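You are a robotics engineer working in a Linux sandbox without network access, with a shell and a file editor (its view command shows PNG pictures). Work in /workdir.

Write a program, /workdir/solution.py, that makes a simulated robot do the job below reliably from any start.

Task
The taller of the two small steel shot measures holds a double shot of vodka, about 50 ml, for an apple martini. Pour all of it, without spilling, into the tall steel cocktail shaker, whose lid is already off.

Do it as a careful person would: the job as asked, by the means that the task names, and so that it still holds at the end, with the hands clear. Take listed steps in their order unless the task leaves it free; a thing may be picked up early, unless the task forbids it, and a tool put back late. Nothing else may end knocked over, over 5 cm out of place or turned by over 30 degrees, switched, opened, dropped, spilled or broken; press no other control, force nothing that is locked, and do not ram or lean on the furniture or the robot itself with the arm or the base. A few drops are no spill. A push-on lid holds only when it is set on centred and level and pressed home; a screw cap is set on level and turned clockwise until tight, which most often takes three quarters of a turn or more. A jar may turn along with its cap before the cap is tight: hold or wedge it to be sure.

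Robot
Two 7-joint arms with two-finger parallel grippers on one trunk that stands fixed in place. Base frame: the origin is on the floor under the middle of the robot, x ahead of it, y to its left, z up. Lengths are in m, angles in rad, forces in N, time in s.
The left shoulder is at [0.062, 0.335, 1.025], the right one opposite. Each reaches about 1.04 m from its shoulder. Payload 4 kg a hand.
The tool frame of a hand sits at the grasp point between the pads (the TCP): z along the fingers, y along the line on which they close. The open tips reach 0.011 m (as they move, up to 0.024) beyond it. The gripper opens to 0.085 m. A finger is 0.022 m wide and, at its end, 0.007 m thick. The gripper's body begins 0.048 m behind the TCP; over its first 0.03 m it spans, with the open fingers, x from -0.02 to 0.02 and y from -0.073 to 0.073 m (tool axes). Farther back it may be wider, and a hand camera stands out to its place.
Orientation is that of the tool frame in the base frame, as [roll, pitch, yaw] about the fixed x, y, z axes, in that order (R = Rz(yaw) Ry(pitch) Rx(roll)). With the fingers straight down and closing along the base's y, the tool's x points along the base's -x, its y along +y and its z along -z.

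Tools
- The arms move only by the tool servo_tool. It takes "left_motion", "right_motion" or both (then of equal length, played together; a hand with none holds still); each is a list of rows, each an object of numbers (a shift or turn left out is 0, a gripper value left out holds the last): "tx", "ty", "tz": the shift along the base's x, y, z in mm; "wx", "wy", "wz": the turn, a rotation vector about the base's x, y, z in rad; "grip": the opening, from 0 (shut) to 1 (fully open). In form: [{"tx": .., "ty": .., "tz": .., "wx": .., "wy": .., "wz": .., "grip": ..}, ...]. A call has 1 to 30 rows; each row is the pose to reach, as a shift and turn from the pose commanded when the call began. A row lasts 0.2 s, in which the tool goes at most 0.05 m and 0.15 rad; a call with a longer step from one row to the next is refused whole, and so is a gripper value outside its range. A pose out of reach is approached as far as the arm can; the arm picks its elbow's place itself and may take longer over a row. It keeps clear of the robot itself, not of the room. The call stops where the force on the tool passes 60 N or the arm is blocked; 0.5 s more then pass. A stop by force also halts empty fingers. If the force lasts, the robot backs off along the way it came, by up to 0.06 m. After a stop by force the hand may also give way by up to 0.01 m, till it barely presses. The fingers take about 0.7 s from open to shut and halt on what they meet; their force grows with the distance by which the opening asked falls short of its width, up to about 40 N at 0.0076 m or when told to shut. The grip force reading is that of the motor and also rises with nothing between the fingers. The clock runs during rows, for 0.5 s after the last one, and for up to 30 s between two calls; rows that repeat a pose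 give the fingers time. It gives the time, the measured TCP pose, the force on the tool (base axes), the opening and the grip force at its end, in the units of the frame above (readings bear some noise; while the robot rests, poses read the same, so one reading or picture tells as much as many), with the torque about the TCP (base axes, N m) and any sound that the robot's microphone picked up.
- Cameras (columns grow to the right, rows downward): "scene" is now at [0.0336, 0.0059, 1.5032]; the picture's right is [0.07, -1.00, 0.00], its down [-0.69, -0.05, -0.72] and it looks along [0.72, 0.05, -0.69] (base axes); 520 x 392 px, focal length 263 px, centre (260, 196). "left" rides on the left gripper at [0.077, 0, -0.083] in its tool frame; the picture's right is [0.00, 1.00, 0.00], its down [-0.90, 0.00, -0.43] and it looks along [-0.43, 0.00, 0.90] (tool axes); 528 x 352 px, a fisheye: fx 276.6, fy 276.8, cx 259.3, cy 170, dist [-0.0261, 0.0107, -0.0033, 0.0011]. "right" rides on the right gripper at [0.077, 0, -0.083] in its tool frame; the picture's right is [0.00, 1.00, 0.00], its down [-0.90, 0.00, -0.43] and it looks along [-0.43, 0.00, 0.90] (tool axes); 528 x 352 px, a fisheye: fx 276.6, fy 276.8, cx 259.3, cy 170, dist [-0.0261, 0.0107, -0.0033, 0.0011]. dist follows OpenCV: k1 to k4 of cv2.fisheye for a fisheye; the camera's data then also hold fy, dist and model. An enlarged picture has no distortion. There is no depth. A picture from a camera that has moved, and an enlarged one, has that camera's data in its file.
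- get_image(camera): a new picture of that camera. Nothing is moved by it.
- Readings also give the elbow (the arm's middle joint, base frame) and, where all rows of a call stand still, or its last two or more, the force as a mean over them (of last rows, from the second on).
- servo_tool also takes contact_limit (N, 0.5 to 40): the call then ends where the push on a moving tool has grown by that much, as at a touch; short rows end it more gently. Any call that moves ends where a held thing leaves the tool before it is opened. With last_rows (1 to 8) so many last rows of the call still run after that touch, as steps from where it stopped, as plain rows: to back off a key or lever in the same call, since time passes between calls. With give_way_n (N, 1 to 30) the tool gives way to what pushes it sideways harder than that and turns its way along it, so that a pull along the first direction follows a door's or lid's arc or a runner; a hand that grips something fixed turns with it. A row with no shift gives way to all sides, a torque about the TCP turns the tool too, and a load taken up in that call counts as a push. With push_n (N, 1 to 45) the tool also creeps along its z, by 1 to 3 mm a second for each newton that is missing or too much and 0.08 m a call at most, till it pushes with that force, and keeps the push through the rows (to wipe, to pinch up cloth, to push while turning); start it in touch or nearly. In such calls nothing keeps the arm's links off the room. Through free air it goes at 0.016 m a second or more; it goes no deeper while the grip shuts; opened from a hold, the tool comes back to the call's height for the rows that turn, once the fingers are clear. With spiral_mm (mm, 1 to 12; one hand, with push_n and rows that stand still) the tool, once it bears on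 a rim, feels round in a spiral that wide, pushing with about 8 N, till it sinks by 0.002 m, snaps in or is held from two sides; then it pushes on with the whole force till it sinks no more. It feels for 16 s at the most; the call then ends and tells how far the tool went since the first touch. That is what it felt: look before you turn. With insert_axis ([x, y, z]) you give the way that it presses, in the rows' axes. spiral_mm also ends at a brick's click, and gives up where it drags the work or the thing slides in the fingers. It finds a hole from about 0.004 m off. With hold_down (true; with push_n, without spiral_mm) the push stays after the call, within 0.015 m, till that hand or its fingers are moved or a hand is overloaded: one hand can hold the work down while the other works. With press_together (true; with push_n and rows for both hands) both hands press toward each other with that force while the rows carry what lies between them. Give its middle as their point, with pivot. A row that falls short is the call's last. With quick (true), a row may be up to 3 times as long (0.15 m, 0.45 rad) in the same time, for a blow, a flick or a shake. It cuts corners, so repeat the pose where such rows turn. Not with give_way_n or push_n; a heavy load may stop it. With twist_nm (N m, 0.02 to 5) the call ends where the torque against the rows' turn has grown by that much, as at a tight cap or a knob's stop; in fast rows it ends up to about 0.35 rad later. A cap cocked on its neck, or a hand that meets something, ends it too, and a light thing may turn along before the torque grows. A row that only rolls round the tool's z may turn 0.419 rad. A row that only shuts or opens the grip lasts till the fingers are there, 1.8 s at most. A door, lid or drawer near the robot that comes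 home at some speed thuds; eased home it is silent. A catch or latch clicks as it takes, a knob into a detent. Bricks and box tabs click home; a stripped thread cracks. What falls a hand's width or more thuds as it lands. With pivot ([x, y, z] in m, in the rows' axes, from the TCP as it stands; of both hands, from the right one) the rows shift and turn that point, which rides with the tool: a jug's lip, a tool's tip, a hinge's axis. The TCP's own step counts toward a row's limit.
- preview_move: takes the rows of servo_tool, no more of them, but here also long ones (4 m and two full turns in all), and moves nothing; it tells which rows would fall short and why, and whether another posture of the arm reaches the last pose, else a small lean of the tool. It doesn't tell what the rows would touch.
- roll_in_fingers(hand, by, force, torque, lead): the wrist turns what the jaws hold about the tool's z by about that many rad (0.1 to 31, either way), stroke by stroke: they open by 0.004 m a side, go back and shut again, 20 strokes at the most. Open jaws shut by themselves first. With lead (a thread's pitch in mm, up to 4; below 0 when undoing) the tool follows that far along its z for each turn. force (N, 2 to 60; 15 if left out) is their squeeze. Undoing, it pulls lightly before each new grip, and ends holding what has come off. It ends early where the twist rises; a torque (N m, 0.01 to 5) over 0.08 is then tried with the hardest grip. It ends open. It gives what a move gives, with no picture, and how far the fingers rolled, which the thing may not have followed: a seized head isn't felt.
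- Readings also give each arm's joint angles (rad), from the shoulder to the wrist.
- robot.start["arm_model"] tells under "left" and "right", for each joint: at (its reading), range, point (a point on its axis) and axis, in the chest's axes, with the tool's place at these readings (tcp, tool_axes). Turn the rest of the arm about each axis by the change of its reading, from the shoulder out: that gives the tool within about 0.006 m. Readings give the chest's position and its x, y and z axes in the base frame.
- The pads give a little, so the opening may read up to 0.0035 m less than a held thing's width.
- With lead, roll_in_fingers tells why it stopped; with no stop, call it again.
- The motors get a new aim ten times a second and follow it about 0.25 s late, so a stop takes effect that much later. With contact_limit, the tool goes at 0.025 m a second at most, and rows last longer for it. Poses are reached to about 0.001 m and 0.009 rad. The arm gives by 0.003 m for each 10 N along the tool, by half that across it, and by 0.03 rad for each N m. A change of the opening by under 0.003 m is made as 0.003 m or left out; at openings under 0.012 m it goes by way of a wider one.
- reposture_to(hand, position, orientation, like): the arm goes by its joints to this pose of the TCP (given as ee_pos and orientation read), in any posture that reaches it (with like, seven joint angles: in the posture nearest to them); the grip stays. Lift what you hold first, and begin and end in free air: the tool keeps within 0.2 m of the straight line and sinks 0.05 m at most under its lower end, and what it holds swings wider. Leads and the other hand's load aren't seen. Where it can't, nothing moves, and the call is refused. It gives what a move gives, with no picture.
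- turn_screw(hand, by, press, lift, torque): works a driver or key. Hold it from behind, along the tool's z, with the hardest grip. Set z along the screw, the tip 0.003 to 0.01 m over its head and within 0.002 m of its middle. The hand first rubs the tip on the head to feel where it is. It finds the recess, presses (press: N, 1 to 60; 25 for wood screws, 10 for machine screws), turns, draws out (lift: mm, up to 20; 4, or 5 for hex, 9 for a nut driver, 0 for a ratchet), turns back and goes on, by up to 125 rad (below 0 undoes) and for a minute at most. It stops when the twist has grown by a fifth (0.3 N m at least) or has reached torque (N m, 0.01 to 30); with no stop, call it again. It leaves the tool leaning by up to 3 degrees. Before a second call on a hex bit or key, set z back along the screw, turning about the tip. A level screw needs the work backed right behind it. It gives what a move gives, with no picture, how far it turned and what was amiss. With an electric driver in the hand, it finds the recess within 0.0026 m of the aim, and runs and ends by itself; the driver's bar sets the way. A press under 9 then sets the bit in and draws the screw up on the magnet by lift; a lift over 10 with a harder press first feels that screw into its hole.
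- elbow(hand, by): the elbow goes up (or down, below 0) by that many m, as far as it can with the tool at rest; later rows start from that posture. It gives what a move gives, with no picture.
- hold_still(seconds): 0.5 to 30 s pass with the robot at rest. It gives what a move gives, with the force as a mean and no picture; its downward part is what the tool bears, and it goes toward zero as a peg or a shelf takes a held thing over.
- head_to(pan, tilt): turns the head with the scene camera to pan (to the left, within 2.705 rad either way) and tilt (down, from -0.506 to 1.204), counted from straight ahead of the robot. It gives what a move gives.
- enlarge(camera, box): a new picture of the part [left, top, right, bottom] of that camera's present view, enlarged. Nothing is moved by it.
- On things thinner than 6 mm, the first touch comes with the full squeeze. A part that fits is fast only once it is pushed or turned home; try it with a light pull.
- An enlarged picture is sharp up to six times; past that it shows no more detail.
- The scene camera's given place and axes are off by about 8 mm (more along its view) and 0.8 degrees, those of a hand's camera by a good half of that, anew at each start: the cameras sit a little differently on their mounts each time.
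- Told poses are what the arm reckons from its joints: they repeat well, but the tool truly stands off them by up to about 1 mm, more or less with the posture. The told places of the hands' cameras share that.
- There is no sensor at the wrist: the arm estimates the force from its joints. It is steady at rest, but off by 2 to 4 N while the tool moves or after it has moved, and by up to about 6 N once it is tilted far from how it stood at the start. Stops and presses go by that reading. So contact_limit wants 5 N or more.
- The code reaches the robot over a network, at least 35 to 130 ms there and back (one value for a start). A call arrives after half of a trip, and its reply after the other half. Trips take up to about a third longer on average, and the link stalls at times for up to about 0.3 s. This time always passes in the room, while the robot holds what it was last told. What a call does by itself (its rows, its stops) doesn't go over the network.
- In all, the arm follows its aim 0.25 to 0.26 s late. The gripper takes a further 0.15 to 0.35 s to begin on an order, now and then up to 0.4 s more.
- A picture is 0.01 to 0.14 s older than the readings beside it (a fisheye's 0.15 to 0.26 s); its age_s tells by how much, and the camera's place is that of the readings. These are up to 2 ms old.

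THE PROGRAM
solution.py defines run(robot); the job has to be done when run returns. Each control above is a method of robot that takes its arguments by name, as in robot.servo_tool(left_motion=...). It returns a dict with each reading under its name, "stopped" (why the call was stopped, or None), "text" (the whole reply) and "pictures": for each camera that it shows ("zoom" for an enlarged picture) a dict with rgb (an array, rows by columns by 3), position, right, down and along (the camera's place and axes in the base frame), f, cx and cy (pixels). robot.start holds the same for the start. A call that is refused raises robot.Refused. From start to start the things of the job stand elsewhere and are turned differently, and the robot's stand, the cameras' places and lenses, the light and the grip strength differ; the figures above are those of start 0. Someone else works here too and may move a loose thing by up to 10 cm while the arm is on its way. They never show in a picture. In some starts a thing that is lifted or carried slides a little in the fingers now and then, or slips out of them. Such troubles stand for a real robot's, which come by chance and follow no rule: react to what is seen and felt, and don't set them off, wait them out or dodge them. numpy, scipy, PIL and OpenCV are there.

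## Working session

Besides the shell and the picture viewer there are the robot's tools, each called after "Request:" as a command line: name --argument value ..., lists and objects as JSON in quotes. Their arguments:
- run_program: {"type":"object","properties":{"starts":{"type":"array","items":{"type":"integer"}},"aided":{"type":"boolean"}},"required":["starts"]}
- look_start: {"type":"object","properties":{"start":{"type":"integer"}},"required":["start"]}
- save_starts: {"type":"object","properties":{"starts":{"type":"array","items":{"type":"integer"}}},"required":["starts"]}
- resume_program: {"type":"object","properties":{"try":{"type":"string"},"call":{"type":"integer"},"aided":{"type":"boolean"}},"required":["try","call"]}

Start 0 reads:
time: 0.0
left_ee_pos: [0.331, 0.1777, 1.2658]
left_orientation: [-3.14, 0.002, -3.138]
left_force: [0.0, 0.0, 0.0]
left_torque: [0.0, 0.0, 0.0]
left_opening: 0.0852
left_grasp_force: 0.1
left_joint angles: [0.398, 0.061, -0.122, 1.082, 0.009, 1.997, 2.621]
left_elbow: [0.0849, 0.325, 1.4451]
right_ee_pos: [0.3679, -0.0784, 1.2649]
right_orientation: [3.14, 0.003, -3.14]
right_force: [0.0, 0.0, 0.0]
right_torque: [0.0, 0.0, 0.0]
right_opening: 0.0852
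right_grasp_force: 0.1
right_joint angles: [0.677, 0.284, -0.009, 0.805, 0.003, 2.049, 2.459]
right_elbow: [0.1551, -0.26, 1.4291]
chest position: [0.0001, 0.0001, 1.0247]
chest axes: [[1.0, 0.0, 0.0], [0.0, 1.0, 0.0], [0.0, 0.0, 1.0]]
head pan, tilt: [0.066, 0.764]
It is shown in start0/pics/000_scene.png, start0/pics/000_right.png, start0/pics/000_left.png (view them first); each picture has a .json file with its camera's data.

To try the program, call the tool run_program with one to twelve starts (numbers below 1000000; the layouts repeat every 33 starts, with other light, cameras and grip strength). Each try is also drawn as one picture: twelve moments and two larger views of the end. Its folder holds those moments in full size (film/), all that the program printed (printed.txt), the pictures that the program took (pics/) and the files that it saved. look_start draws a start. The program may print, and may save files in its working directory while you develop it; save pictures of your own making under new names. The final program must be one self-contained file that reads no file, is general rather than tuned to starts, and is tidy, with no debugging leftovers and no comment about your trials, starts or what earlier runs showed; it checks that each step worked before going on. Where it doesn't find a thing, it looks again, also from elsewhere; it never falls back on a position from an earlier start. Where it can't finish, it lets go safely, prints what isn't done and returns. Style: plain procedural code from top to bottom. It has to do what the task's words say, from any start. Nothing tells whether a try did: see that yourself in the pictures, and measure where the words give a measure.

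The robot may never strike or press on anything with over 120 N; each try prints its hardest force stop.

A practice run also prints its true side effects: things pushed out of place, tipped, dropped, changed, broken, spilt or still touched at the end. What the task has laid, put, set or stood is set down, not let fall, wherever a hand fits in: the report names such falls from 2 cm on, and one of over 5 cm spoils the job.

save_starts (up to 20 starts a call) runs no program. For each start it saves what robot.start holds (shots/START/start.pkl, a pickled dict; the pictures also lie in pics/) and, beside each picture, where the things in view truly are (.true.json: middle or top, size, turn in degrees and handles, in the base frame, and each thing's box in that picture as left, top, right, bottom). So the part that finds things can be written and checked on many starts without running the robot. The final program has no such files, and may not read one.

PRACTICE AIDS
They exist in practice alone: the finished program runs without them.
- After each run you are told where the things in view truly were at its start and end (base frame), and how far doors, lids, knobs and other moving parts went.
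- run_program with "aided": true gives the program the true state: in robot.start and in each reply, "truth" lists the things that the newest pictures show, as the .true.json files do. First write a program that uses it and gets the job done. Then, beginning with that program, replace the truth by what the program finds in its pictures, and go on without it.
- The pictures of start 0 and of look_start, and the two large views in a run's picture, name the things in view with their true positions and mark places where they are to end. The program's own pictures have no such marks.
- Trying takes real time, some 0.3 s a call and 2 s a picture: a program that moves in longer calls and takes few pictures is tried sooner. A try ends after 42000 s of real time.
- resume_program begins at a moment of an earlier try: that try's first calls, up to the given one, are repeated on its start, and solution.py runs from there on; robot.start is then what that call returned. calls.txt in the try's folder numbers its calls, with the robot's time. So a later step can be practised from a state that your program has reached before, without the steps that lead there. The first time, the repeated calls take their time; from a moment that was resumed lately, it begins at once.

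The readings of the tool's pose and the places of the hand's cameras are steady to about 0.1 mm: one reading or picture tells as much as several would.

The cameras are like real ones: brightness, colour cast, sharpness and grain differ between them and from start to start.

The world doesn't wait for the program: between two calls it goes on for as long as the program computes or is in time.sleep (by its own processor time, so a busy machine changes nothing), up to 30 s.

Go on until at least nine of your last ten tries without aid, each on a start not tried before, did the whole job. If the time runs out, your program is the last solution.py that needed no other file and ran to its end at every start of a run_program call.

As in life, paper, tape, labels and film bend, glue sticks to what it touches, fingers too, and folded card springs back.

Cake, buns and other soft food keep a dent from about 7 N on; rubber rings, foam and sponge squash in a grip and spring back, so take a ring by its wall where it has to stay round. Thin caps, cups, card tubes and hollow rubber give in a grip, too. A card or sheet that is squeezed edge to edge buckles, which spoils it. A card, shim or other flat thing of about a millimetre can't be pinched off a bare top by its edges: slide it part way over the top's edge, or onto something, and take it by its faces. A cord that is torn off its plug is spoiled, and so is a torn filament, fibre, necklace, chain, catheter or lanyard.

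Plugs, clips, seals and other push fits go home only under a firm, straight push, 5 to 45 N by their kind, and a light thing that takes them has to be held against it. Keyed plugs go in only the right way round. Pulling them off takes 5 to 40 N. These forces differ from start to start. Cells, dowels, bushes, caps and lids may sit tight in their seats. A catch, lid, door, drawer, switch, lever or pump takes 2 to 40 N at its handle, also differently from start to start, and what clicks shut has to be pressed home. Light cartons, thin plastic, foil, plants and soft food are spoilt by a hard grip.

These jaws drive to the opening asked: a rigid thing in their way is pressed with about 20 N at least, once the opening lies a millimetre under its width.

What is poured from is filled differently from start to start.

```bash
cd /workdir && ls -laR . | head -50 && cat start0/pics/*.json; nproc; python3 -V
```

```text
.:
total 16
drwxr-xr-x  4 agent agent 4096 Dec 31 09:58 .
drwxr-xr-x 22 root  root  4096 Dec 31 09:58 ..
drwxr-xr-x  2 agent agent 4096 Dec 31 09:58 pics
drwxr-xr-x  3 agent agent 4096 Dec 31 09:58 start0

./pics:
total 8
drwxr-xr-x 2 agent agent 4096 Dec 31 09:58 .
drwxr-xr-x 4 agent agent 4096 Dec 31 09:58 ..

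./start0:
total 12
drwxr-xr-x 3 agent agent 4096 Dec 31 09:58 .
drwxr-xr-x 4 agent agent 4096 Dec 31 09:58 ..
drwxr-xr-x 2 agent agent 4096 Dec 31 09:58 pics

./start0/pics:
total 824
drwxr-xr-x 2 agent agent   4096 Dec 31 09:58 .
drwxr-xr-x 3 agent agent   4096 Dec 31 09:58 ..
-rw-r--r-- 1 agent agent    271 Jan  1  1970 000_left.json
-rw-r--r-- 1 agent agent 248785 Jan  1  1970 000_left.png
-rw-r--r-- 1 agent agent    273 Jan  1  1970 000_right.json
-rw-r--r-- 1 agent agent 261575 Jan  1  1970 000_right.png
-rw-r--r-- 1 agent agent    198 Jan  1  1970 000_scene.json
-rw-r--r-- 1 agent agent 310209 Jan  1  1970 000_scene.png
{"position": [0.2545, 0.1769, 1.3496], "right": [-0.0031, 1.0, -0.0009], "down": [0.9014, 0.0031, 0.433], "along": [0.433, 0.0006, -0.9014], "f": 276.6, "cx": 259.3, "cy": 170.0, "fy": 276.8, "dist": [-0.0261, 0.0107, -0.0033, 0.0011], "model": "fisheye", "age_s": 0.235}{"position": [0.2907, -0.0789, 1.3477], "right": [-0.001, 1.0, 0.0022], "down": [0.9012, -0.0001, 0.4333], "along": [0.4333, 0.0024, -0.9012], "f": 276.6, "cx": 259.3, "cy": 170.0, "fy": 276.8, "dist": [-0.0261, 0.0107, -0.0033, 0.0011], "model": "fisheye", "age_s": 0.192}{"position": [0.0336, 0.0059, 1.5032], "right": [0.0658, -0.9978, 0.0], "down": [-0.6912, -0.0456, -0.7212], "along": [0.7196, 0.0474, -0.6927], "f": 263.0, "cx": 260.0, "cy": 196.0, "age_s": 0.082}2
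Python 3.13.15
```

View /workdir/start0/pics/000_scene.png

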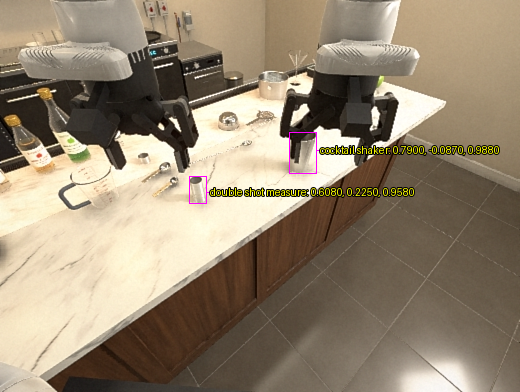

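View /workdir/start0/pics/000_right.png

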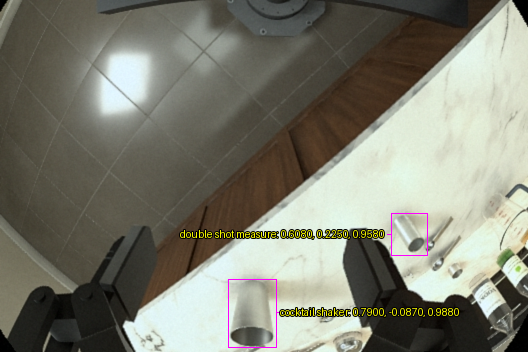

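View /workdir/start0/pics/000_left.png

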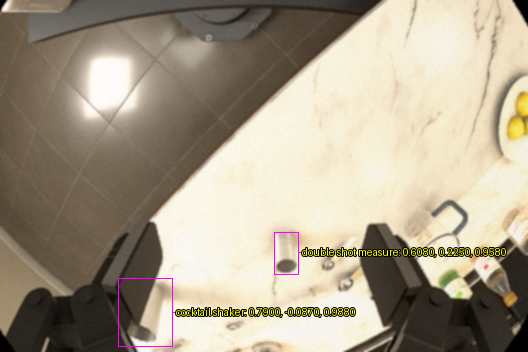

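Request:
save_starts --starts '[0,1,2,3,4,5,6,7,8,9,10,11,12,13,14,15,16,17,18,19]'

```text
shots/0: start.pkl, pics/000_scene.true.json, pics/000_right.true.json, pics/000_left.true.json
shots/1: start.pkl, pics/000_scene.true.json, pics/000_right.true.json, pics/000_left.true.json
shots/2: start.pkl, pics/000_scene.true.json, pics/000_right.true.json, pics/000_left.true.json
shots/3: start.pkl, pics/000_scene.true.json, pics/000_right.true.json, pics/000_left.true.json
shots/4: start.pkl, pics/000_scene.true.json, pics/000_right.true.json, pics/000_left.true.json
shots/5: start.pkl, pics/000_scene.true.json, pics/000_right.true.json, pics/000_left.true.json
shots/6: start.pkl, pics/000_scene.true.json, pics/000_right.true.json, pics/000_left.true.json
shots/7: start.pkl, pics/000_scene.true.json, pics/000_right.true.json, pics/000_left.true.json
shots/8: start.pkl, pics/000_scene.true.json, pics/000_right.true.json, pics/000_left.true.json
shots/9: start.pkl, pics/000_scene.true.json, pics/000_right.true.json, pics/000_left.true.json
shots/10: start.pkl, pics/000_scene.true.json, pics/000_right.true.json, pics/000_left.true.json
shots/11: start.pkl, pics/000_scene.true.json, pics/000_right.true.json, pics/000_left.true.json
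shots/12: start.pkl, pics/000_scene.true.json, pics/000_right.true.json, pics/000_left.true.json
shots/13: start.pkl, pics/000_scene.true.json, pics/000_right.true.json, pics/000_left.true.json
shots/14: start.pkl, pics/000_scene.true.json, pics/000_right.true.json, pics/000_left.true.json
shots/15: start.pkl, pics/000_scene.true.json, pics/000_right.true.json, pics/000_left.true.json
shots/16: start.pkl, pics/000_scene.true.json, pics/000_right.true.json, pics/000_left.true.json
shots/17: start.pkl, pics/000_scene.true.json, pics/000_right.true.json, pics/000_left.true.json
shots/18: start.pkl, pics/000_scene.true.json, pics/000_right.true.json, pics/000_left.true.json
shots/19: start.pkl, pics/000_scene.true.json, pics/000_right.true.json, pics/000_left.true.json
```

```bash
cd /workdir && ls shots/0 shots/0/pics; cat shots/0/pics/*.true.json; python3 -c "
import pickle
d=pickle.load(open('shots/0/start.pkl','rb'))
for k,v in d.items():
    if k!='pictures': print(k,':',v)
print({k:{a:(b if a!='rgb' else b.shape) for a,b in v.items()} for k,v in d['pictures'].items()})
"; pip list 2>/dev/null
```

```text
shots/0:
pics
start.pkl

shots/0/pics:
000_left.json
000_left.png
000_left.true.json
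000_right.json
000_right.png
000_right.true.json
000_scene.json
000_scene.png
000_scene.true.json
{"time_s": 0.0, "things": [{"name": "double shot measure", "centre": [0.608, 0.225, 0.958], "size": [0.037, 0.037, 0.076], "yaw": -130.0, "tilt": 0, "foot_top_z": [0.92, 0.996], "box": [274, 232, 298, 274]}, {"name": "cocktail shaker", "centre": [0.79, -0.087, 0.988], "size": [0.086, 0.086, 0.135], "yaw": -127.0, "tilt": 0, "foot_top_z": [0.92, 1.055], "box": [118, 278, 172, 346]}]}{"time_s": 0.0, "things": [{"name": "double shot measure", "centre": [0.608, 0.225, 0.958], "size": [0.037, 0.037, 0.076], "yaw": -130.0, "tilt": 0, "foot_top_z": [0.92, 0.996], "box": [391, 213, 427, 255]}, {"name": "cocktail shaker", "centre": [0.79, -0.087, 0.988], "size": [0.086, 0.086, 0.135], "yaw": -127.0, "tilt": 0, "foot_top_z": [0.92, 1.055], "box": [228, 279, 276, 347]}]}{"time_s": 0.0, "things": [{"name": "double shot measure", "centre": [0.608, 0.225, 0.958], "size": [0.037, 0.037, 0.076], "yaw": -130.0, "tilt": 0, "foot_top_z": [0.92, 0.996], "box": [189, 176, 206, 203]}, {"name": "cocktail shaker", "centre": [0.79, -0.087, 0.988], "size": [0.086, 0.086, 0.135], "yaw": -127.0, "tilt": 0, "foot_top_z": [0.92, 1.055], "box": [289, 132, 316, 173]}]}stopped : None
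text : time: 0.0
left_ee_pos: [0.331, 0.1777, 1.2658]
left_orientation: [-3.14, 0.002, -3.138]
left_force: [0.0, 0.0, 0.0]
left_torque: [0.0, 0.0, 0.0]
left_opening: 0.0852
left_grasp_force: 0.1
left_joint angles: [0.398, 0.061, -0.122, 1.082, 0.009, 1.997, 2.621]
left_elbow: [0.0849, 0.325, 1.4451]
right_ee_pos: [0.3679, -0.0784, 1.2649]
right_orientation: [3.14, 0.003, -3.14]
right_force: [0.0, 0.0, 0.0]
right_torque: [0.0, 0.0, 0.0]
right_opening: 0.0852
right_grasp_force: 0.1
right_joint angles: [0.677, 0.284, -0.009, 0.805, 0.003, 2.049, 2.459]
right_elbow: [0.1551, -0.26, 1.4291]
chest position: [0.0001, 0.0001, 1.0247]
chest axes: [[1.0, 0.0, 0.0], [0.0, 1.0, 0.0], [0.0, 0.0, 1.0]]
head pan, tilt: [0.066, 0.764]
time : 0.0
left_ee_pos : [0.331, 0.1777, 1.2658]
left_orientation : [-3.14, 0.002, -3.138]
left_force : [0.0, 0.0, 0.0]
left_torque : [0.0, 0.0, 0.0]
left_opening : 0.0852
left_grasp_force : 0.1
left_joint angles : [0.398, 0.061, -0.122, 1.082, 0.009, 1.997, 2.621]
left_elbow : [0.0849, 0.325, 1.4451]
right_ee_pos : [0.3679, -0.0784, 1.2649]
right_orientation : [3.14, 0.003, -3.14]
right_force : [0.0, 0.0, 0.0]
right_torque : [0.0, 0.0, 0.0]
right_opening : 0.0852
right_grasp_force : 0.1
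right_joint angles : [0.677, 0.284, -0.009, 0.805, 0.003, 2.049, 2.459]
right_elbow : [0.1551, -0.26, 1.4291]
chest position : [0.0001, 0.0001, 1.0247]
chest axes : [[1.0, 0.0, 0.0], [0.0, 1.0, 0.0], [0.0, 0.0, 1.0]]
head pan, tilt : [0.066, 0.764]
arm_model : {'left': {'at': [0.39828, 0.06109, -0.12217, 1.08228, 0.0082, 1.99596, 2.62148], 'range': [[-3.05433, 3.05433], [-2.19911, 2.19911], [-3.05433, 3.05433], [0.03491, 2.53073], [-3.05433, 3.05433], [-2.04204, 2.04204], [-3.05433, 3.05433]], 'point': [[0.06, 0.33, -0.1284], [0.0621, 0.335, 0.0], [0.0764, 0.3359, 0.21], [0.085, 0.3253, 0.42], [0.2468, 0.2261, 0.5066], [0.3305, 0.1783, 0.5505], [0.3308, 0.178, 0.3831]], 'axis': [[0.0, 0.0, -1.0], [0.3878, 0.9218, 0.0], [0.0562, -0.0237, 0.9981], [0.497, 0.8677, -0.0074], [0.791, -0.4496, 0.415], [0.4941, 0.8694, 0.0001], [0.0024, -0.0013, -1.0]], 'slides': [False, False, False, False, False, False, False], 'tcp': [0.3311, 0.1778, 0.241], 'tool_axes': [[-1.0, -0.0034, -0.0024], [-0.0034, 1.0, -0.0013], [0.0024, -0.0013, -1.0]]}, 'right': {'at': [0.67649, 0.28466, -0.00908, 0.80407, 0.00314, 2.04971, 2.45899], 'range': [[-3.05433, 3.05433], [-2.19911, 2.19911], [-3.05433, 3.05433], [0.03491, 2.53073], [-3.05433, 3.05433], [-2.04204, 2.04204], [-3.05433, 3.05433]], 'point': [[0.06, -0.33, -0.1284], [0.0634, -0.3342, 0.0], [0.1134, -0.3022, 0.2019], [0.1555, -0.2603, 0.4038], [0.2946, -0.1386, 0.5005], [0.3672, -0.0792, 0.5496], [0.3675, -0.0787, 0.3822]], 'axis': [[0.0, 0.0, 1.0], [-0.6261, 0.7798, 0.0], [-0.219, -0.1758, -0.9598], [-0.6329, 0.7743, 0.0026], [-0.6867, -0.5598, -0.4637], [-0.6318, 0.7752, -0.0001], [-0.0027, -0.002, 1.0]], 'slides': [False, False, False, False, False, False, False], 'tcp': [0.3679, -0.0785, 0.2401], 'tool_axes': [[-1.0, -0.0012, -0.0027], [-0.0012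, 1.0, 0.002], [0.0027, 0.002, -1.0]]}}
{'scene': {'position': array([0.0336, 0.0059, 1.5032]), 'right': array([ 0.0658, -0.9978,  0.    ]), 'down': array([-0.6912, -0.0456, -0.7212]), 'along': array([ 0.7196,  0.0474, -0.6927]), 'f': 263.0, 'cx': 260.0, 'cy': 196.0, 'age_s': 0.082, 'rgb': (392, 520, 3)}, 'right': {'position': array([ 0.2907, -0.0789,  1.3477]), 'right': array([-0.001 ,  1.    ,  0.0022]), 'down': array([ 9.012e-01, -1.000e-04,  4.333e-01]), 'along': array([ 0.4333,  0.0024, -0.9012]), 'f': 276.6, 'cx': 259.3, 'cy': 170.0, 'fy': 276.8, 'dist': array([-0.0261,  0.0107, -0.0033,  0.0011]), 'model': 'fisheye', 'age_s': 0.192, 'rgb': (352, 528, 3)}, 'left': {'position': array([0.2545, 0.1769, 1.3496]), 'right': array([-3.1e-03,  1.0e+00, -9.0e-04]), 'down': array([0.9014, 0.0031, 0.433 ]), 'along': array([ 4.330e-01,  6.000e-04, -9.014e-01]), 'f': 276.6, 'cx': 259.3, 'cy': 170.0, 'fy': 276.8, 'dist': array([-0.0261,  0.0107, -0.0033,  0.0011]), 'model': 'fisheye', 'age_s': 0.235, 'rgb': (352, 528, 3)}}
```

Request:
save_starts --starts '[20,21,22,23,24,25,26,27,28,29,30,31,32,33,34,35,36,37,38,39]'

```text
shots/20: start.pkl, pics/000_scene.true.json, pics/000_right.true.json, pics/000_left.true.json
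shots/21: start.pkl, pics/000_scene.true.json, pics/000_right.true.json, pics/000_left.true.json
shots/22: start.pkl, pics/000_scene.true.json, pics/000_right.true.json, pics/000_left.true.json
shots/23: start.pkl, pics/000_scene.true.json, pics/000_right.true.json, pics/000_left.true.json
shots/24: start.pkl, pics/000_scene.true.json, pics/000_right.true.json, pics/000_left.true.json
shots/25: start.pkl, pics/000_scene.true.json, pics/000_right.true.json, pics/000_left.true.json
shots/26: start.pkl, pics/000_scene.true.json, pics/000_right.true.json, pics/000_left.true.json
shots/27: start.pkl, pics/000_scene.true.json, pics/000_right.true.json, pics/000_left.true.json
shots/28: start.pkl, pics/000_scene.true.json, pics/000_right.true.json, pics/000_left.true.json
shots/29: start.pkl, pics/000_scene.true.json, pics/000_right.true.json, pics/000_left.true.json
shots/30: start.pkl, pics/000_scene.true.json, pics/000_right.true.json, pics/000_left.true.json
shots/31: start.pkl, pics/000_scene.true.json, pics/000_right.true.json, pics/000_left.true.json
shots/32: start.pkl, pics/000_scene.true.json, pics/000_right.true.json, pics/000_left.true.json
shots/33: start.pkl, pics/000_scene.true.json, pics/000_right.true.json, pics/000_left.true.json
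shots/34: start.pkl, pics/000_scene.true.json, pics/000_right.true.json, pics/000_left.true.json
shots/35: start.pkl, pics/000_scene.true.json, pics/000_right.true.json, pics/000_left.true.json
shots/36: start.pkl, pics/000_scene.true.json, pics/000_right.true.json, pics/000_left.true.json
shots/37: start.pkl, pics/000_scene.true.json, pics/000_right.true.json, pics/000_left.true.json
shots/38: start.pkl, pics/000_scene.true.json, pics/000_right.true.json, pics/000_left.true.json
shots/39: start.pkl, pics/000_scene.true.json, pics/000_right.true.json, pics/000_left.true.json
```

```bash
cd /workdir && cat > /tmp/a.py <<'E'
import pickle,json,glob
for s in range(40):
    d=pickle.load(open(f'shots/{s}/start.pkl','rb'))
    T={}
    for f in glob.glob(f'shots/{s}/pics/*.true.json'):
        for t in json.load(open(f))['things']: T[t['name']]=t
    print(s,[ (n[:6],t['centre'],t['size'],t['yaw'],t['foot_top_z']) for n,t in sorted(T.items())], d['head pan, tilt'],d['chest position'], d['left_ee_pos'],d['right_ee_pos'],d['pictures']['scene']['f'])
E
python3 /tmp/a.py
```

```text
0 [('cockta', [0.79, -0.087, 0.988], [0.086, 0.086, 0.135], -127.0, [0.92, 1.055]), ('double', [0.608, 0.225, 0.958], [0.037, 0.037, 0.076], -130.0, [0.92, 0.996])] [0.066, 0.764] [0.0001, 0.0001, 1.0247] [0.331, 0.1777, 1.2658] [0.3679, -0.0784, 1.2649] 263.0
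1 [('cockta', [0.509, -0.541, 0.988], [0.086, 0.086, 0.135], -87.0, [0.92, 1.055]), ('double', [0.553, -0.353, 0.958], [0.037, 0.037, 0.076], -78.0, [0.92, 0.996]), ('lemon ', [0.745, 0.277, 0.932], [0.056, 0.056, 0.011], -20.0, [0.926, 0.937]), ('side p', [0.715, 0.26, 0.93], [0.2, 0.197, 0.02], -90.0, [0.92, 0.94])] [-0.634, 0.515] [-0.0001, -0.0, 1.0248] [0.4988, 0.3353, 1.1296] [0.3022, -0.3462, 1.2663] 239.4
2 [('cockta', [0.904, -0.113, 0.988], [0.086, 0.086, 0.135], 122.0, [0.92, 1.055]), ('double', [0.819, 0.11, 0.958], [0.037, 0.037, 0.076], -156.0, [0.92, 0.996])] [-0.094, 0.59] [0.0001, -0.0001, 1.0249] [0.3529, 0.1303, 1.2657] [0.3519, -0.1329, 1.2663] 247.2
3 [('cockta', [0.813, 0.034, 0.988], [0.086, 0.086, 0.135], 19.0, [0.92, 1.055]), ('double', [0.569, 0.077, 0.958], [0.037, 0.037, 0.076], 24.0, [0.92, 0.996])] [0.084, 0.604] [0.0, -0.0, 1.025] [0.3448, 0.1515, 1.2662] [0.357, -0.1181, 1.2661] 260.6
4 [('cockta', [0.895, -0.122, 0.988], [0.086, 0.086, 0.135], -110.0, [0.92, 1.055]), ('double', [0.601, 0.069, 0.958], [0.037, 0.037, 0.076], 134.0, [0.92, 0.996])] [-0.115, 0.654] [-0.0001, -0.0001, 1.0249] [0.3618, 0.1022, 1.2658] [0.3307, -0.1788, 1.266] 202.9
5 [('cockta', [0.539, -0.639, 0.988], [0.086, 0.086, 0.135], 68.0, [0.92, 1.055]), ('double', [0.486, -0.202, 0.958], [0.037, 0.037, 0.076], -147.0, [0.92, 0.996]), ('lemon ', [0.765, 0.276, 0.932], [0.056, 0.056, 0.011], -90.0, [0.926, 0.937]), ('side p', [0.765, 0.31, 0.93], [0.2, 0.197, 0.02], -90.0, [0.92, 0.94])] [-0.792, 0.632] [-0.0002, -0.0002, 1.0247] [0.3739, 0.3357, 1.1293] [0.2972, -0.351, 1.2662] 243.0
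6 [('cockta', [0.706, 0.087, 0.988], [0.086, 0.086, 0.135], 35.0, [0.92, 1.055]), ('double', [0.689, -0.125, 0.958], [0.037, 0.037, 0.076], 115.0, [0.92, 0.996])] [0.11, 0.585] [-0.0001, -0.0001, 1.0248] [0.3604, 0.1079, 1.2661] [0.3511, -0.1356, 1.2667] 270.3
7 [('cockta', [0.374, -0.846, 0.988], [0.086, 0.086, 0.135], 41.0, [0.92, 1.055]), ('double', [0.416, -0.271, 0.958], [0.037, 0.037, 0.076], 43.0, [0.92, 0.996]), ('lemon ', [0.745, 0.227, 0.932], [0.056, 0.056, 0.011], -20.0, [0.926, 0.937]), ('side p', [0.715, 0.21, 0.93], [0.2, 0.197, 0.02], -90.0, [0.92, 0.94])] [-0.749, 0.831] [0.0, 0.0, 1.0248] [0.3736, 0.3354, 1.1293] [0.311, -0.3384, 1.2661] 228.7
8 [('cockta', [0.944, -0.008, 0.988], [0.086, 0.086, 0.135], -124.0, [0.92, 1.055]), ('double', [0.863, 0.053, 0.958], [0.037, 0.037, 0.076], -119.0, [0.92, 0.996])] [0.155, 0.494] [-0.0001, 0.0001, 1.0248] [0.3461, 0.148, 1.2659] [0.353, -0.1303, 1.2659] 249.7
9 [('cockta', [0.733, -0.025, 0.988], [0.086, 0.086, 0.135], 150.0, [0.92, 1.055]), ('double', [0.646, 0.169, 0.958], [0.037, 0.037, 0.076], -44.0, [0.92, 0.996])] [-0.093, 0.611] [0.0, 0.0001, 1.0247] [0.3369, 0.1667, 1.2662] [0.3658, -0.0874, 1.2661] 267.1
10 [('cockta', [0.687, -0.018, 0.988], [0.086, 0.086, 0.135], 123.0, [0.92, 1.055]), ('double', [0.897, 0.055, 0.958], [0.037, 0.037, 0.076], -125.0, [0.92, 0.996])] [-0.035, 0.621] [-0.0, 0.0001, 1.0248] [0.3518, 0.1334, 1.2657] [0.3454, -0.1492, 1.2659] 269.3
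11 [('cockta', [0.536, -0.528, 0.988], [0.086, 0.086, 0.135], -150.0, [0.92, 1.055]), ('double', [0.382, -0.295, 0.958], [0.037, 0.037, 0.076], -6.0, [0.92, 0.996]), ('lemon ', [0.745, 0.327, 0.932], [0.056, 0.056, 0.011], -20.0, [0.926, 0.937]), ('side p', [0.715, 0.31, 0.93], [0.2, 0.197, 0.02], -90.0, [0.92, 0.94])] [-0.588, 0.703] [-0.0001, -0.0001, 1.0249] [0.3741, 0.3355, 1.1293] [0.3066, -0.3416, 1.2663] 197.2
12 [('cockta', [0.931, -0.016, 0.988], [0.086, 0.086, 0.135], 173.0, [0.92, 1.055]), ('double', [0.72, -0.022, 0.958], [0.037, 0.037, 0.076], -118.0, [0.92, 0.996])] [-0.002, 0.574] [-0.0, -0.0001, 1.0249] [0.338, 0.1655, 1.2661] [0.3504, -0.1376, 1.2654] 267.2
13 [('cockta', [0.539, -0.73, 0.988], [0.086, 0.086, 0.135], 124.0, [0.92, 1.055]), ('double', [0.536, -0.153, 0.958], [0.037, 0.037, 0.076], 9.0, [0.92, 0.996]), ('lemon ', [0.745, 0.327, 0.932], [0.056, 0.056, 0.011], -20.0, [0.926, 0.937]), ('side p', [0.715, 0.31, 0.93], [0.2, 0.197, 0.02], -90.0, [0.92, 0.94])] [-0.436, 0.599] [-0.0001, 0.0001, 1.0249] [0.3739, 0.335, 1.1291] [0.2831, -0.3624, 1.266] 209.1
14 [('cockta', [0.728, -0.028, 0.988], [0.086, 0.086, 0.135], -170.0, [0.92, 1.055]), ('double', [0.555, 0.296, 0.958], [0.037, 0.037, 0.076], -108.0, [0.92, 0.996])] [0.239, 0.485] [-0.0003, 0.0, 1.0249] [0.3274, 0.1851, 1.2661] [0.4996, -0.3361, 1.1299] 204.6
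15 [('cockta', [0.878, -0.085, 0.988], [0.086, 0.086, 0.135], -22.0, [0.92, 1.055]), ('double', [0.67, 0.148, 0.958], [0.037, 0.037, 0.076], -88.0, [0.92, 0.996])] [0.23, 0.48] [-0.0, -0.0, 1.0248] [0.3357, 0.1701, 1.2658] [0.3555, -0.1232, 1.2664] 209.1
16 [('cockta', [0.739, -0.153, 0.988], [0.086, 0.086, 0.135], -129.0, [0.92, 1.055]), ('double', [0.61, 0.217, 0.958], [0.037, 0.037, 0.076], 103.0, [0.92, 0.996])] [0.14, 0.576] [0.0001, 0.0001, 1.0247] [0.3341, 0.1737, 1.2659] [0.3585, -0.1137, 1.2659] 235.5
17 [('cockta', [0.793, -0.043, 0.988], [0.086, 0.086, 0.135], -155.0, [0.92, 1.055]), ('double', [0.652, 0.006, 0.958], [0.037, 0.037, 0.076], 139.0, [0.92, 0.996])] [-0.204, 0.686] [0.0001, -0.0, 1.025] [0.357, 0.1176, 1.2662] [0.3409, -0.1595, 1.2656] 256.5
18 [('cockta', [0.738, -0.074, 0.988], [0.086, 0.086, 0.135], 37.0, [0.92, 1.055]), ('double', [0.57, 0.218, 0.958], [0.037, 0.037, 0.076], -173.0, [0.92, 0.996])] [-0.066, 0.609] [0.0001, -0.0, 1.0247] [0.3192, 0.199, 1.266] [0.3662, -0.0876, 1.2658] 250.7
19 [('cockta', [0.723, 0.093, 0.988], [0.086, 0.086, 0.135], 166.0, [0.92, 1.055]), ('double', [0.646, 0.252, 0.958], [0.037, 0.037, 0.076], -138.0, [0.92, 0.996])] [-0.035, 0.621] [0.0001, -0.0001, 1.0248] [0.2873, 0.2426, 1.2656] [0.3673, -0.0781, 1.2653] 234.2
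20 [('cockta', [0.899, -0.064, 0.988], [0.086, 0.086, 0.135], 98.0, [0.92, 1.055]), ('double', [0.594, 0.089, 0.958], [0.037, 0.037, 0.076], -107.0, [0.92, 0.996])] [0.131, 0.55] [0.0001, -0.0002, 1.0249] [0.3417, 0.1572, 1.266] [0.3383, -0.1648, 1.2659] 253.2
21 [('cockta', [0.804, -0.155, 0.988], [0.086, 0.086, 0.135], -79.0, [0.92, 1.055]), ('double', [0.708, -0.087, 0.958], [0.037, 0.037, 0.076], -92.0, [0.92, 0.996]), ('lemon ', [0.401, 0.723, 0.932], [0.056, 0.056, 0.011], 25.0, [0.926, 0.937]), ('measur', [0.634, 0.455, 0.974], [0.149, 0.099, 0.108], -33.0, [0.92, 1.028]), ('measur', [0.717, 0.272, 0.923], [0.099, 0.027, 0.015], -36.0, [0.908, 0.938]), ('side p', [0.392, 0.69, 0.93], [0.2, 0.197, 0.02], -45.0, [0.92, 0.94])] [0.0, 0.749] [0.0001, 0.0, 1.0249] [0.3726, 0.3358, 1.1297] [0.3351, -0.173, 1.2657] 236.5
22 [('cockta', [0.402, -0.869, 0.988], [0.086, 0.086, 0.135], 149.0, [0.92, 1.055]), ('double', [0.39, -0.379, 0.958], [0.037, 0.037, 0.076], -55.0, [0.92, 0.996]), ('lemon ', [0.745, 0.227, 0.932], [0.056, 0.056, 0.011], -20.0, [0.926, 0.937]), ('side p', [0.715, 0.21, 0.93], [0.2, 0.197, 0.02], -90.0, [0.92, 0.94])] [-0.974, 0.661] [0.0001, 0.0001, 1.0248] [0.3736, 0.3351, 1.1294] [0.2926, -0.3545, 1.2663] 264.0
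23 [('cockta', [0.912, -0.047, 0.988], [0.086, 0.086, 0.135], -34.0, [0.92, 1.055]), ('double', [0.564, 0.166, 0.958], [0.037, 0.037, 0.076], 150.0, [0.92, 0.996])] [0.187, 0.724] [0.0, 0.0, 1.0247] [0.3306, 0.1777, 1.2663] [0.344, -0.1522, 1.2664] 232.5
24 [('cockta', [0.92, -0.077, 0.988], [0.086, 0.086, 0.135], -114.0, [0.92, 1.055]), ('double', [0.704, 0.129, 0.958], [0.037, 0.037, 0.076], -101.0, [0.92, 0.996])] [0.241, 0.574] [-0.0001, -0.0001, 1.0248] [0.3548, 0.1272, 1.2662] [0.357, -0.119, 1.266] 236.9
25 [('cockta', [0.734, -0.079, 0.988], [0.086, 0.086, 0.135], 108.0, [0.92, 1.055]), ('double', [0.742, 0.092, 0.958], [0.037, 0.037, 0.076], 94.0, [0.92, 0.996])] [0.019, 0.696] [-0.0, 0.0, 1.0247] [0.3407, 0.1591, 1.2662] [0.3513, -0.1354, 1.2659] 260.4
26 [('cockta', [0.797, -0.071, 0.988], [0.086, 0.086, 0.135], -154.0, [0.92, 1.055]), ('double', [0.634, 0.252, 0.958], [0.037, 0.037, 0.076], -131.0, [0.92, 0.996])] [0.211, 0.468] [0.0, 0.0001, 1.0249] [0.3191, 0.1993, 1.2663] [0.3654, -0.089, 1.2658] 257.6
27 [('cockta', [0.591, -0.706, 0.988], [0.086, 0.086, 0.135], 172.0, [0.92, 1.055]), ('double', [0.359, -0.365, 0.958], [0.037, 0.037, 0.076], 104.0, [0.92, 0.996]), ('lemon ', [0.745, 0.227, 0.932], [0.056, 0.056, 0.011], -20.0, [0.926, 0.937]), ('side p', [0.715, 0.21, 0.93], [0.2, 0.197, 0.02], -90.0, [0.92, 0.94])] [-0.737, 0.721] [0.0001, 0.0001, 1.0247] [0.3734, 0.3355, 1.1293] [0.2686, -0.3735, 1.2658] 264.6
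28 [('cockta', [0.401, -0.809, 0.988], [0.086, 0.086, 0.135], -141.0, [0.92, 1.055]), ('double', [0.568, -0.405, 0.958], [0.037, 0.037, 0.076], 108.0, [0.92, 0.996]), ('lemon ', [0.745, 0.277, 0.932], [0.056, 0.056, 0.011], -20.0, [0.926, 0.937]), ('side p', [0.715, 0.26, 0.93], [0.2, 0.197, 0.02], -90.0, [0.92, 0.94])] [-0.887, 0.592] [-0.0, 0.0001, 1.0247] [0.3734, 0.3352, 1.1293] [0.2953, -0.3517, 1.2666] 223.3
29 [('cockta', [0.617, -0.822, 0.988], [0.086, 0.086, 0.135], 110.0, [0.92, 1.055]), ('double', [0.424, -0.348, 0.958], [0.037, 0.037, 0.076], -129.0, [0.92, 0.996]), ('lemon ', [0.735, 0.277, 0.932], [0.056, 0.056, 0.011], 50.0, [0.926, 0.937]), ('side p', [0.765, 0.26, 0.93], [0.2, 0.197, 0.02], -90.0, [0.92, 0.94])] [-0.787, 0.564] [-0.0001, 0.0, 1.0247] [0.3734, 0.3357, 1.1293] [0.3001, -0.3488, 1.2656] 209.3
30 [('cockta', [0.801, -0.013, 0.988], [0.086, 0.086, 0.135], -76.0, [0.92, 1.055]), ('double', [0.809, 0.112, 0.958], [0.037, 0.037, 0.076], 145.0, [0.92, 0.996])] [0.145, 0.553] [0.0, 0.0, 1.0247] [0.3361, 0.1691, 1.2661] [0.3427, -0.1552, 1.266] 204.4
31 [('cockta', [0.429, -0.628, 0.988], [0.086, 0.086, 0.135], 168.0, [0.92, 1.055]), ('double', [0.562, -0.561, 0.958], [0.037, 0.037, 0.076], -78.0, [0.92, 0.996]), ('lemon ', [0.745, 0.277, 0.932], [0.056, 0.056, 0.011], -20.0, [0.926, 0.937]), ('side p', [0.715, 0.26, 0.93], [0.2, 0.197, 0.02], -90.0, [0.92, 0.94])] [-1.019, 0.665] [0.0001, -0.0001, 1.0248] [0.3731, 0.3356, 1.1292] [0.2585, -0.3807, 1.2659] 232.4
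32 [('cockta', [0.674, -0.158, 0.988], [0.086, 0.086, 0.135], -175.0, [0.92, 1.055]), ('double', [0.536, 0.193, 0.958], [0.037, 0.037, 0.076], -130.0, [0.92, 0.996])] [-0.136, 0.616] [0.0001, -0.0, 1.025] [0.347, 0.1449, 1.2654] [0.3454, -0.1496, 1.2659] 232.5
33 [('cockta', [0.79, -0.087, 0.988], [0.086, 0.086, 0.135], -127.0, [0.92, 1.055]), ('double', [0.608, 0.225, 0.958], [0.037, 0.037, 0.076], -130.0, [0.92, 0.996])] [-0.031, 0.604] [-0.0001, -0.0001, 1.0249] [0.3353, 0.1705, 1.2659] [0.3505, -0.1365, 1.266] 207.7
34 [('cockta', [0.509, -0.541, 0.988], [0.086, 0.086, 0.135], -87.0, [0.92, 1.055]), ('double', [0.553, -0.353, 0.958], [0.037, 0.037, 0.076], -78.0, [0.92, 0.996]), ('lemon ', [0.745, 0.277, 0.932], [0.056, 0.056, 0.011], -20.0, [0.926, 0.937]), ('side p', [0.715, 0.26, 0.93], [0.2, 0.197, 0.02], -90.0, [0.92, 0.94])] [-0.731, 0.66] [0.0, -0.0001, 1.0248] [0.499, 0.3349, 1.1287] [0.2796, -0.364, 1.2661] 195.0
35 [('cockta', [0.904, -0.113, 0.988], [0.086, 0.086, 0.135], 122.0, [0.92, 1.055]), ('double', [0.819, 0.11, 0.958], [0.037, 0.037, 0.076], -156.0, [0.92, 0.996])] [-0.248, 0.487] [0.0002, -0.0001, 1.0247] [0.3483, 0.1415, 1.2661] [0.3483, -0.1433, 1.2661] 221.5
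36 [('cockta', [0.813, 0.034, 0.988], [0.086, 0.086, 0.135], 19.0, [0.92, 1.055]), ('double', [0.569, 0.077, 0.958], [0.037, 0.037, 0.076], 24.0, [0.92, 0.996])] [0.243, 0.538] [-0.0001, 0.0, 1.0248] [0.321, 0.1959, 1.2662] [0.3651, -0.0892, 1.2664] 267.6
37 [('cockta', [0.895, -0.122, 0.988], [0.086, 0.086, 0.135], -110.0, [0.92, 1.055]), ('double', [0.601, 0.069, 0.958], [0.037, 0.037, 0.076], 134.0, [0.92, 0.996])] [-0.321, 0.534] [0.0, -0.0001, 1.0247] [0.3612, 0.1056, 1.2659] [0.3292, -0.1822, 1.2661] 230.7
38 [('cockta', [0.539, -0.639, 0.988], [0.086, 0.086, 0.135], 68.0, [0.92, 1.055]), ('double', [0.486, -0.202, 0.958], [0.037, 0.037, 0.076], -147.0, [0.92, 0.996]), ('lemon ', [0.765, 0.275, 0.932], [0.056, 0.056, 0.011], -90.0, [0.926, 0.937]), ('side p', [0.765, 0.31, 0.93], [0.2, 0.197, 0.02], -90.0, [0.92, 0.94])] [-0.552, 0.761] [0.0001, 0.0001, 1.0247] [0.3737, 0.3353, 1.1292] [0.3178, -0.3324, 1.2662] 251.6
39 [('cockta', [0.706, 0.086, 0.988], [0.086, 0.086, 0.135], 35.0, [0.92, 1.055]), ('double', [0.689, -0.125, 0.958], [0.037, 0.037, 0.076], 115.0, [0.92, 0.996])] [0.054, 0.646] [-0.0001, 0.0001, 1.0248] [0.345, 0.1504, 1.2662] [0.3286, -0.1826, 1.2659] 198.9
```

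```bash
cd /workdir && mkdir -p dev && cat > dev/mont.py <<'E'
import pickle,json,glob,cv2,numpy as np,sys
def mont(ims,cols):
    h=max(i.shape[0] for i in ims);w=max(i.shape[1] for i in ims)
    rows=(len(ims)+cols-1)//cols
    o=np.zeros((rows*h,cols*w,3),np.uint8)
    for k,i in enumerate(ims):
        o[k//cols*h:k//cols*h+i.shape[0],k%cols*w:k%cols*w+i.shape[1]]=i
    return o
if __name__=='__main__':
  for p in range(4):
    ims=[]
    for s in range(p*9,p*9+9):
        im=cv2.imread(f'shots/{s}/pics/000_scene.png')
        for t in json.load(open(f'shots/{s}/pics/000_scene.true.json'))['things']:
            b=t['box'];cv2.rectangle(im,(b[0]-2,b[1]-2),(b[2]+2,b[3]+2),(255,0,255),1)
        cv2.putText(im,str(s),(5,380),0,1,(0,255,0),2)
        ims.append(im)
    cv2.imwrite(f'dev/m{p}.png',mont(ims,3))
E
python3 dev/mont.py
```

```text
Traceback (most recent call last):
  File "/workdir/dev/mont.py", line 15, in <module>
    b=t['box'];cv2.rectangle(im,(b[0]-2,b[1]-2),(b[2]+2,b[3]+2),(255,0,255),1)
      ~^^^^^^^
KeyError: 'box'
```

View /workdir/dev/m0.png

```text
The path /workdir/dev/m0.png does not exist. Please provide a valid path.
```

View /workdir/dev/m1.png

```text
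The path /workdir/dev/m1.png does not exist. Please provide a valid path.
```

View /workdir/dev/m2.png

```text
The path /workdir/dev/m2.png does not exist. Please provide a valid path.
```

View /workdir/dev/m3.png

```text
The path /workdir/dev/m3.png does not exist. Please provide a valid path.
```

```bash
cd /workdir && grep -L box shots/*/pics/*.true.json | head; cat shots/1/pics/000_scene.true.json; echo; cat shots/21/pics/000_scene.true.json; sed -i "s/b=t\['box'\];/b=t.get('box',[0,0,0,0]);/" dev/mont.py; python3 dev/mont.py
```

```text
{"time_s": 0.0, "things": [{"name": "double shot measure", "centre": [0.553, -0.353, 0.958], "size": [0.037, 0.037, 0.076], "yaw": -78.0, "tilt": 0, "foot_top_z": [0.92, 0.996], "box": [230, 241, 242, 266]}, {"name": "cocktail shaker", "centre": [0.509, -0.541, 0.988], "size": [0.086, 0.086, 0.135], "yaw": -87.0, "tilt": 0, "foot_top_z": [0.92, 1.055], "box": [277, 211, 301, 253]}, {"name": "lemon half", "centre": [0.685, 0.277, 0.932], "size": [0.056, 0.056, 0.011], "yaw": 50.0, "tilt": 0, "foot_top_z": [0.926, 0.937], "box": [0, 326, 7, 340]}, {"name": "side plate", "centre": [0.715, 0.26, 0.93], "size": [0.2, 0.197, 0.02], "yaw": -90.0, "tilt": 0, "foot_top_z": [0.92, 0.94], "box": [0, 289, 49, 351]}, {"name": "lemon half", "centre": [0.715, 0.226, 0.932], "size": [0.056, 0.056, 0.011], "yaw": -90.0, "tilt": 0, "foot_top_z": [0.926, 0.937], "box": [5, 306, 34, 327]}, {"name": "lemon half", "centre": [0.745, 0.277, 0.932], "size": [0.056, 0.056, 0.011], "yaw": -20.0, "tilt": 0, "foot_top_z": [0.926, 0.937], "box": [0, 309, 10, 324]}]}
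{"time_s": 0.0, "things": [{"name": "double shot measure", "centre": [0.708, -0.087, 0.958], "size": [0.037, 0.037, 0.076], "yaw": -92.0, "tilt": 0, "foot_top_z": [0.92, 0.996], "box": [278, 171, 290, 194]}, {"name": "cocktail shaker", "centre": [0.804, -0.155, 0.988], "size": [0.086, 0.086, 0.135], "yaw": -79.0, "tilt": 0, "foot_top_z": [0.92, 1.055], "box": [290, 139, 314, 179]}, {"name": "measuring jug", "centre": [0.634, 0.455, 0.974], "size": [0.149, 0.099, 0.108], "yaw": -33.0, "tilt": 0, "foot_top_z": [0.92, 1.028], "box": [101, 166, 147, 208]}, {"name": "lemon half", "centre": [0.417, 0.665, 0.932], "size": [0.056, 0.056, 0.011], "yaw": -45.0, "tilt": 0, "foot_top_z": [0.926, 0.937]}, {"name": "lemon half", "centre": [0.359, 0.681, 0.932], "size": [0.056, 0.056, 0.011], "yaw": 95.0, "tilt": 0, "foot_top_z": [0.926, 0.937]}, {"name": "side plate", "centre": [0.392, 0.69, 0.93], "size": [0.2, 0.197, 0.02], "yaw": -45.0, "tilt": 0, "foot_top_z": [0.92, 0.94]}, {"name": "measuring teaspoon", "centre": [0.717, 0.272, 0.923], "size": [0.099, 0.027, 0.015], "yaw": -36.0, "tilt": 9, "foot_top_z": [0.908, 0.938], "box": [176, 178, 198, 196]}, {"name": "lemon half", "centre": [0.401, 0.723, 0.932], "size": [0.056, 0.056, 0.011], "yaw": 25.0, "tilt": 0, "foot_top_z": [0.926, 0.937]}]}
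```

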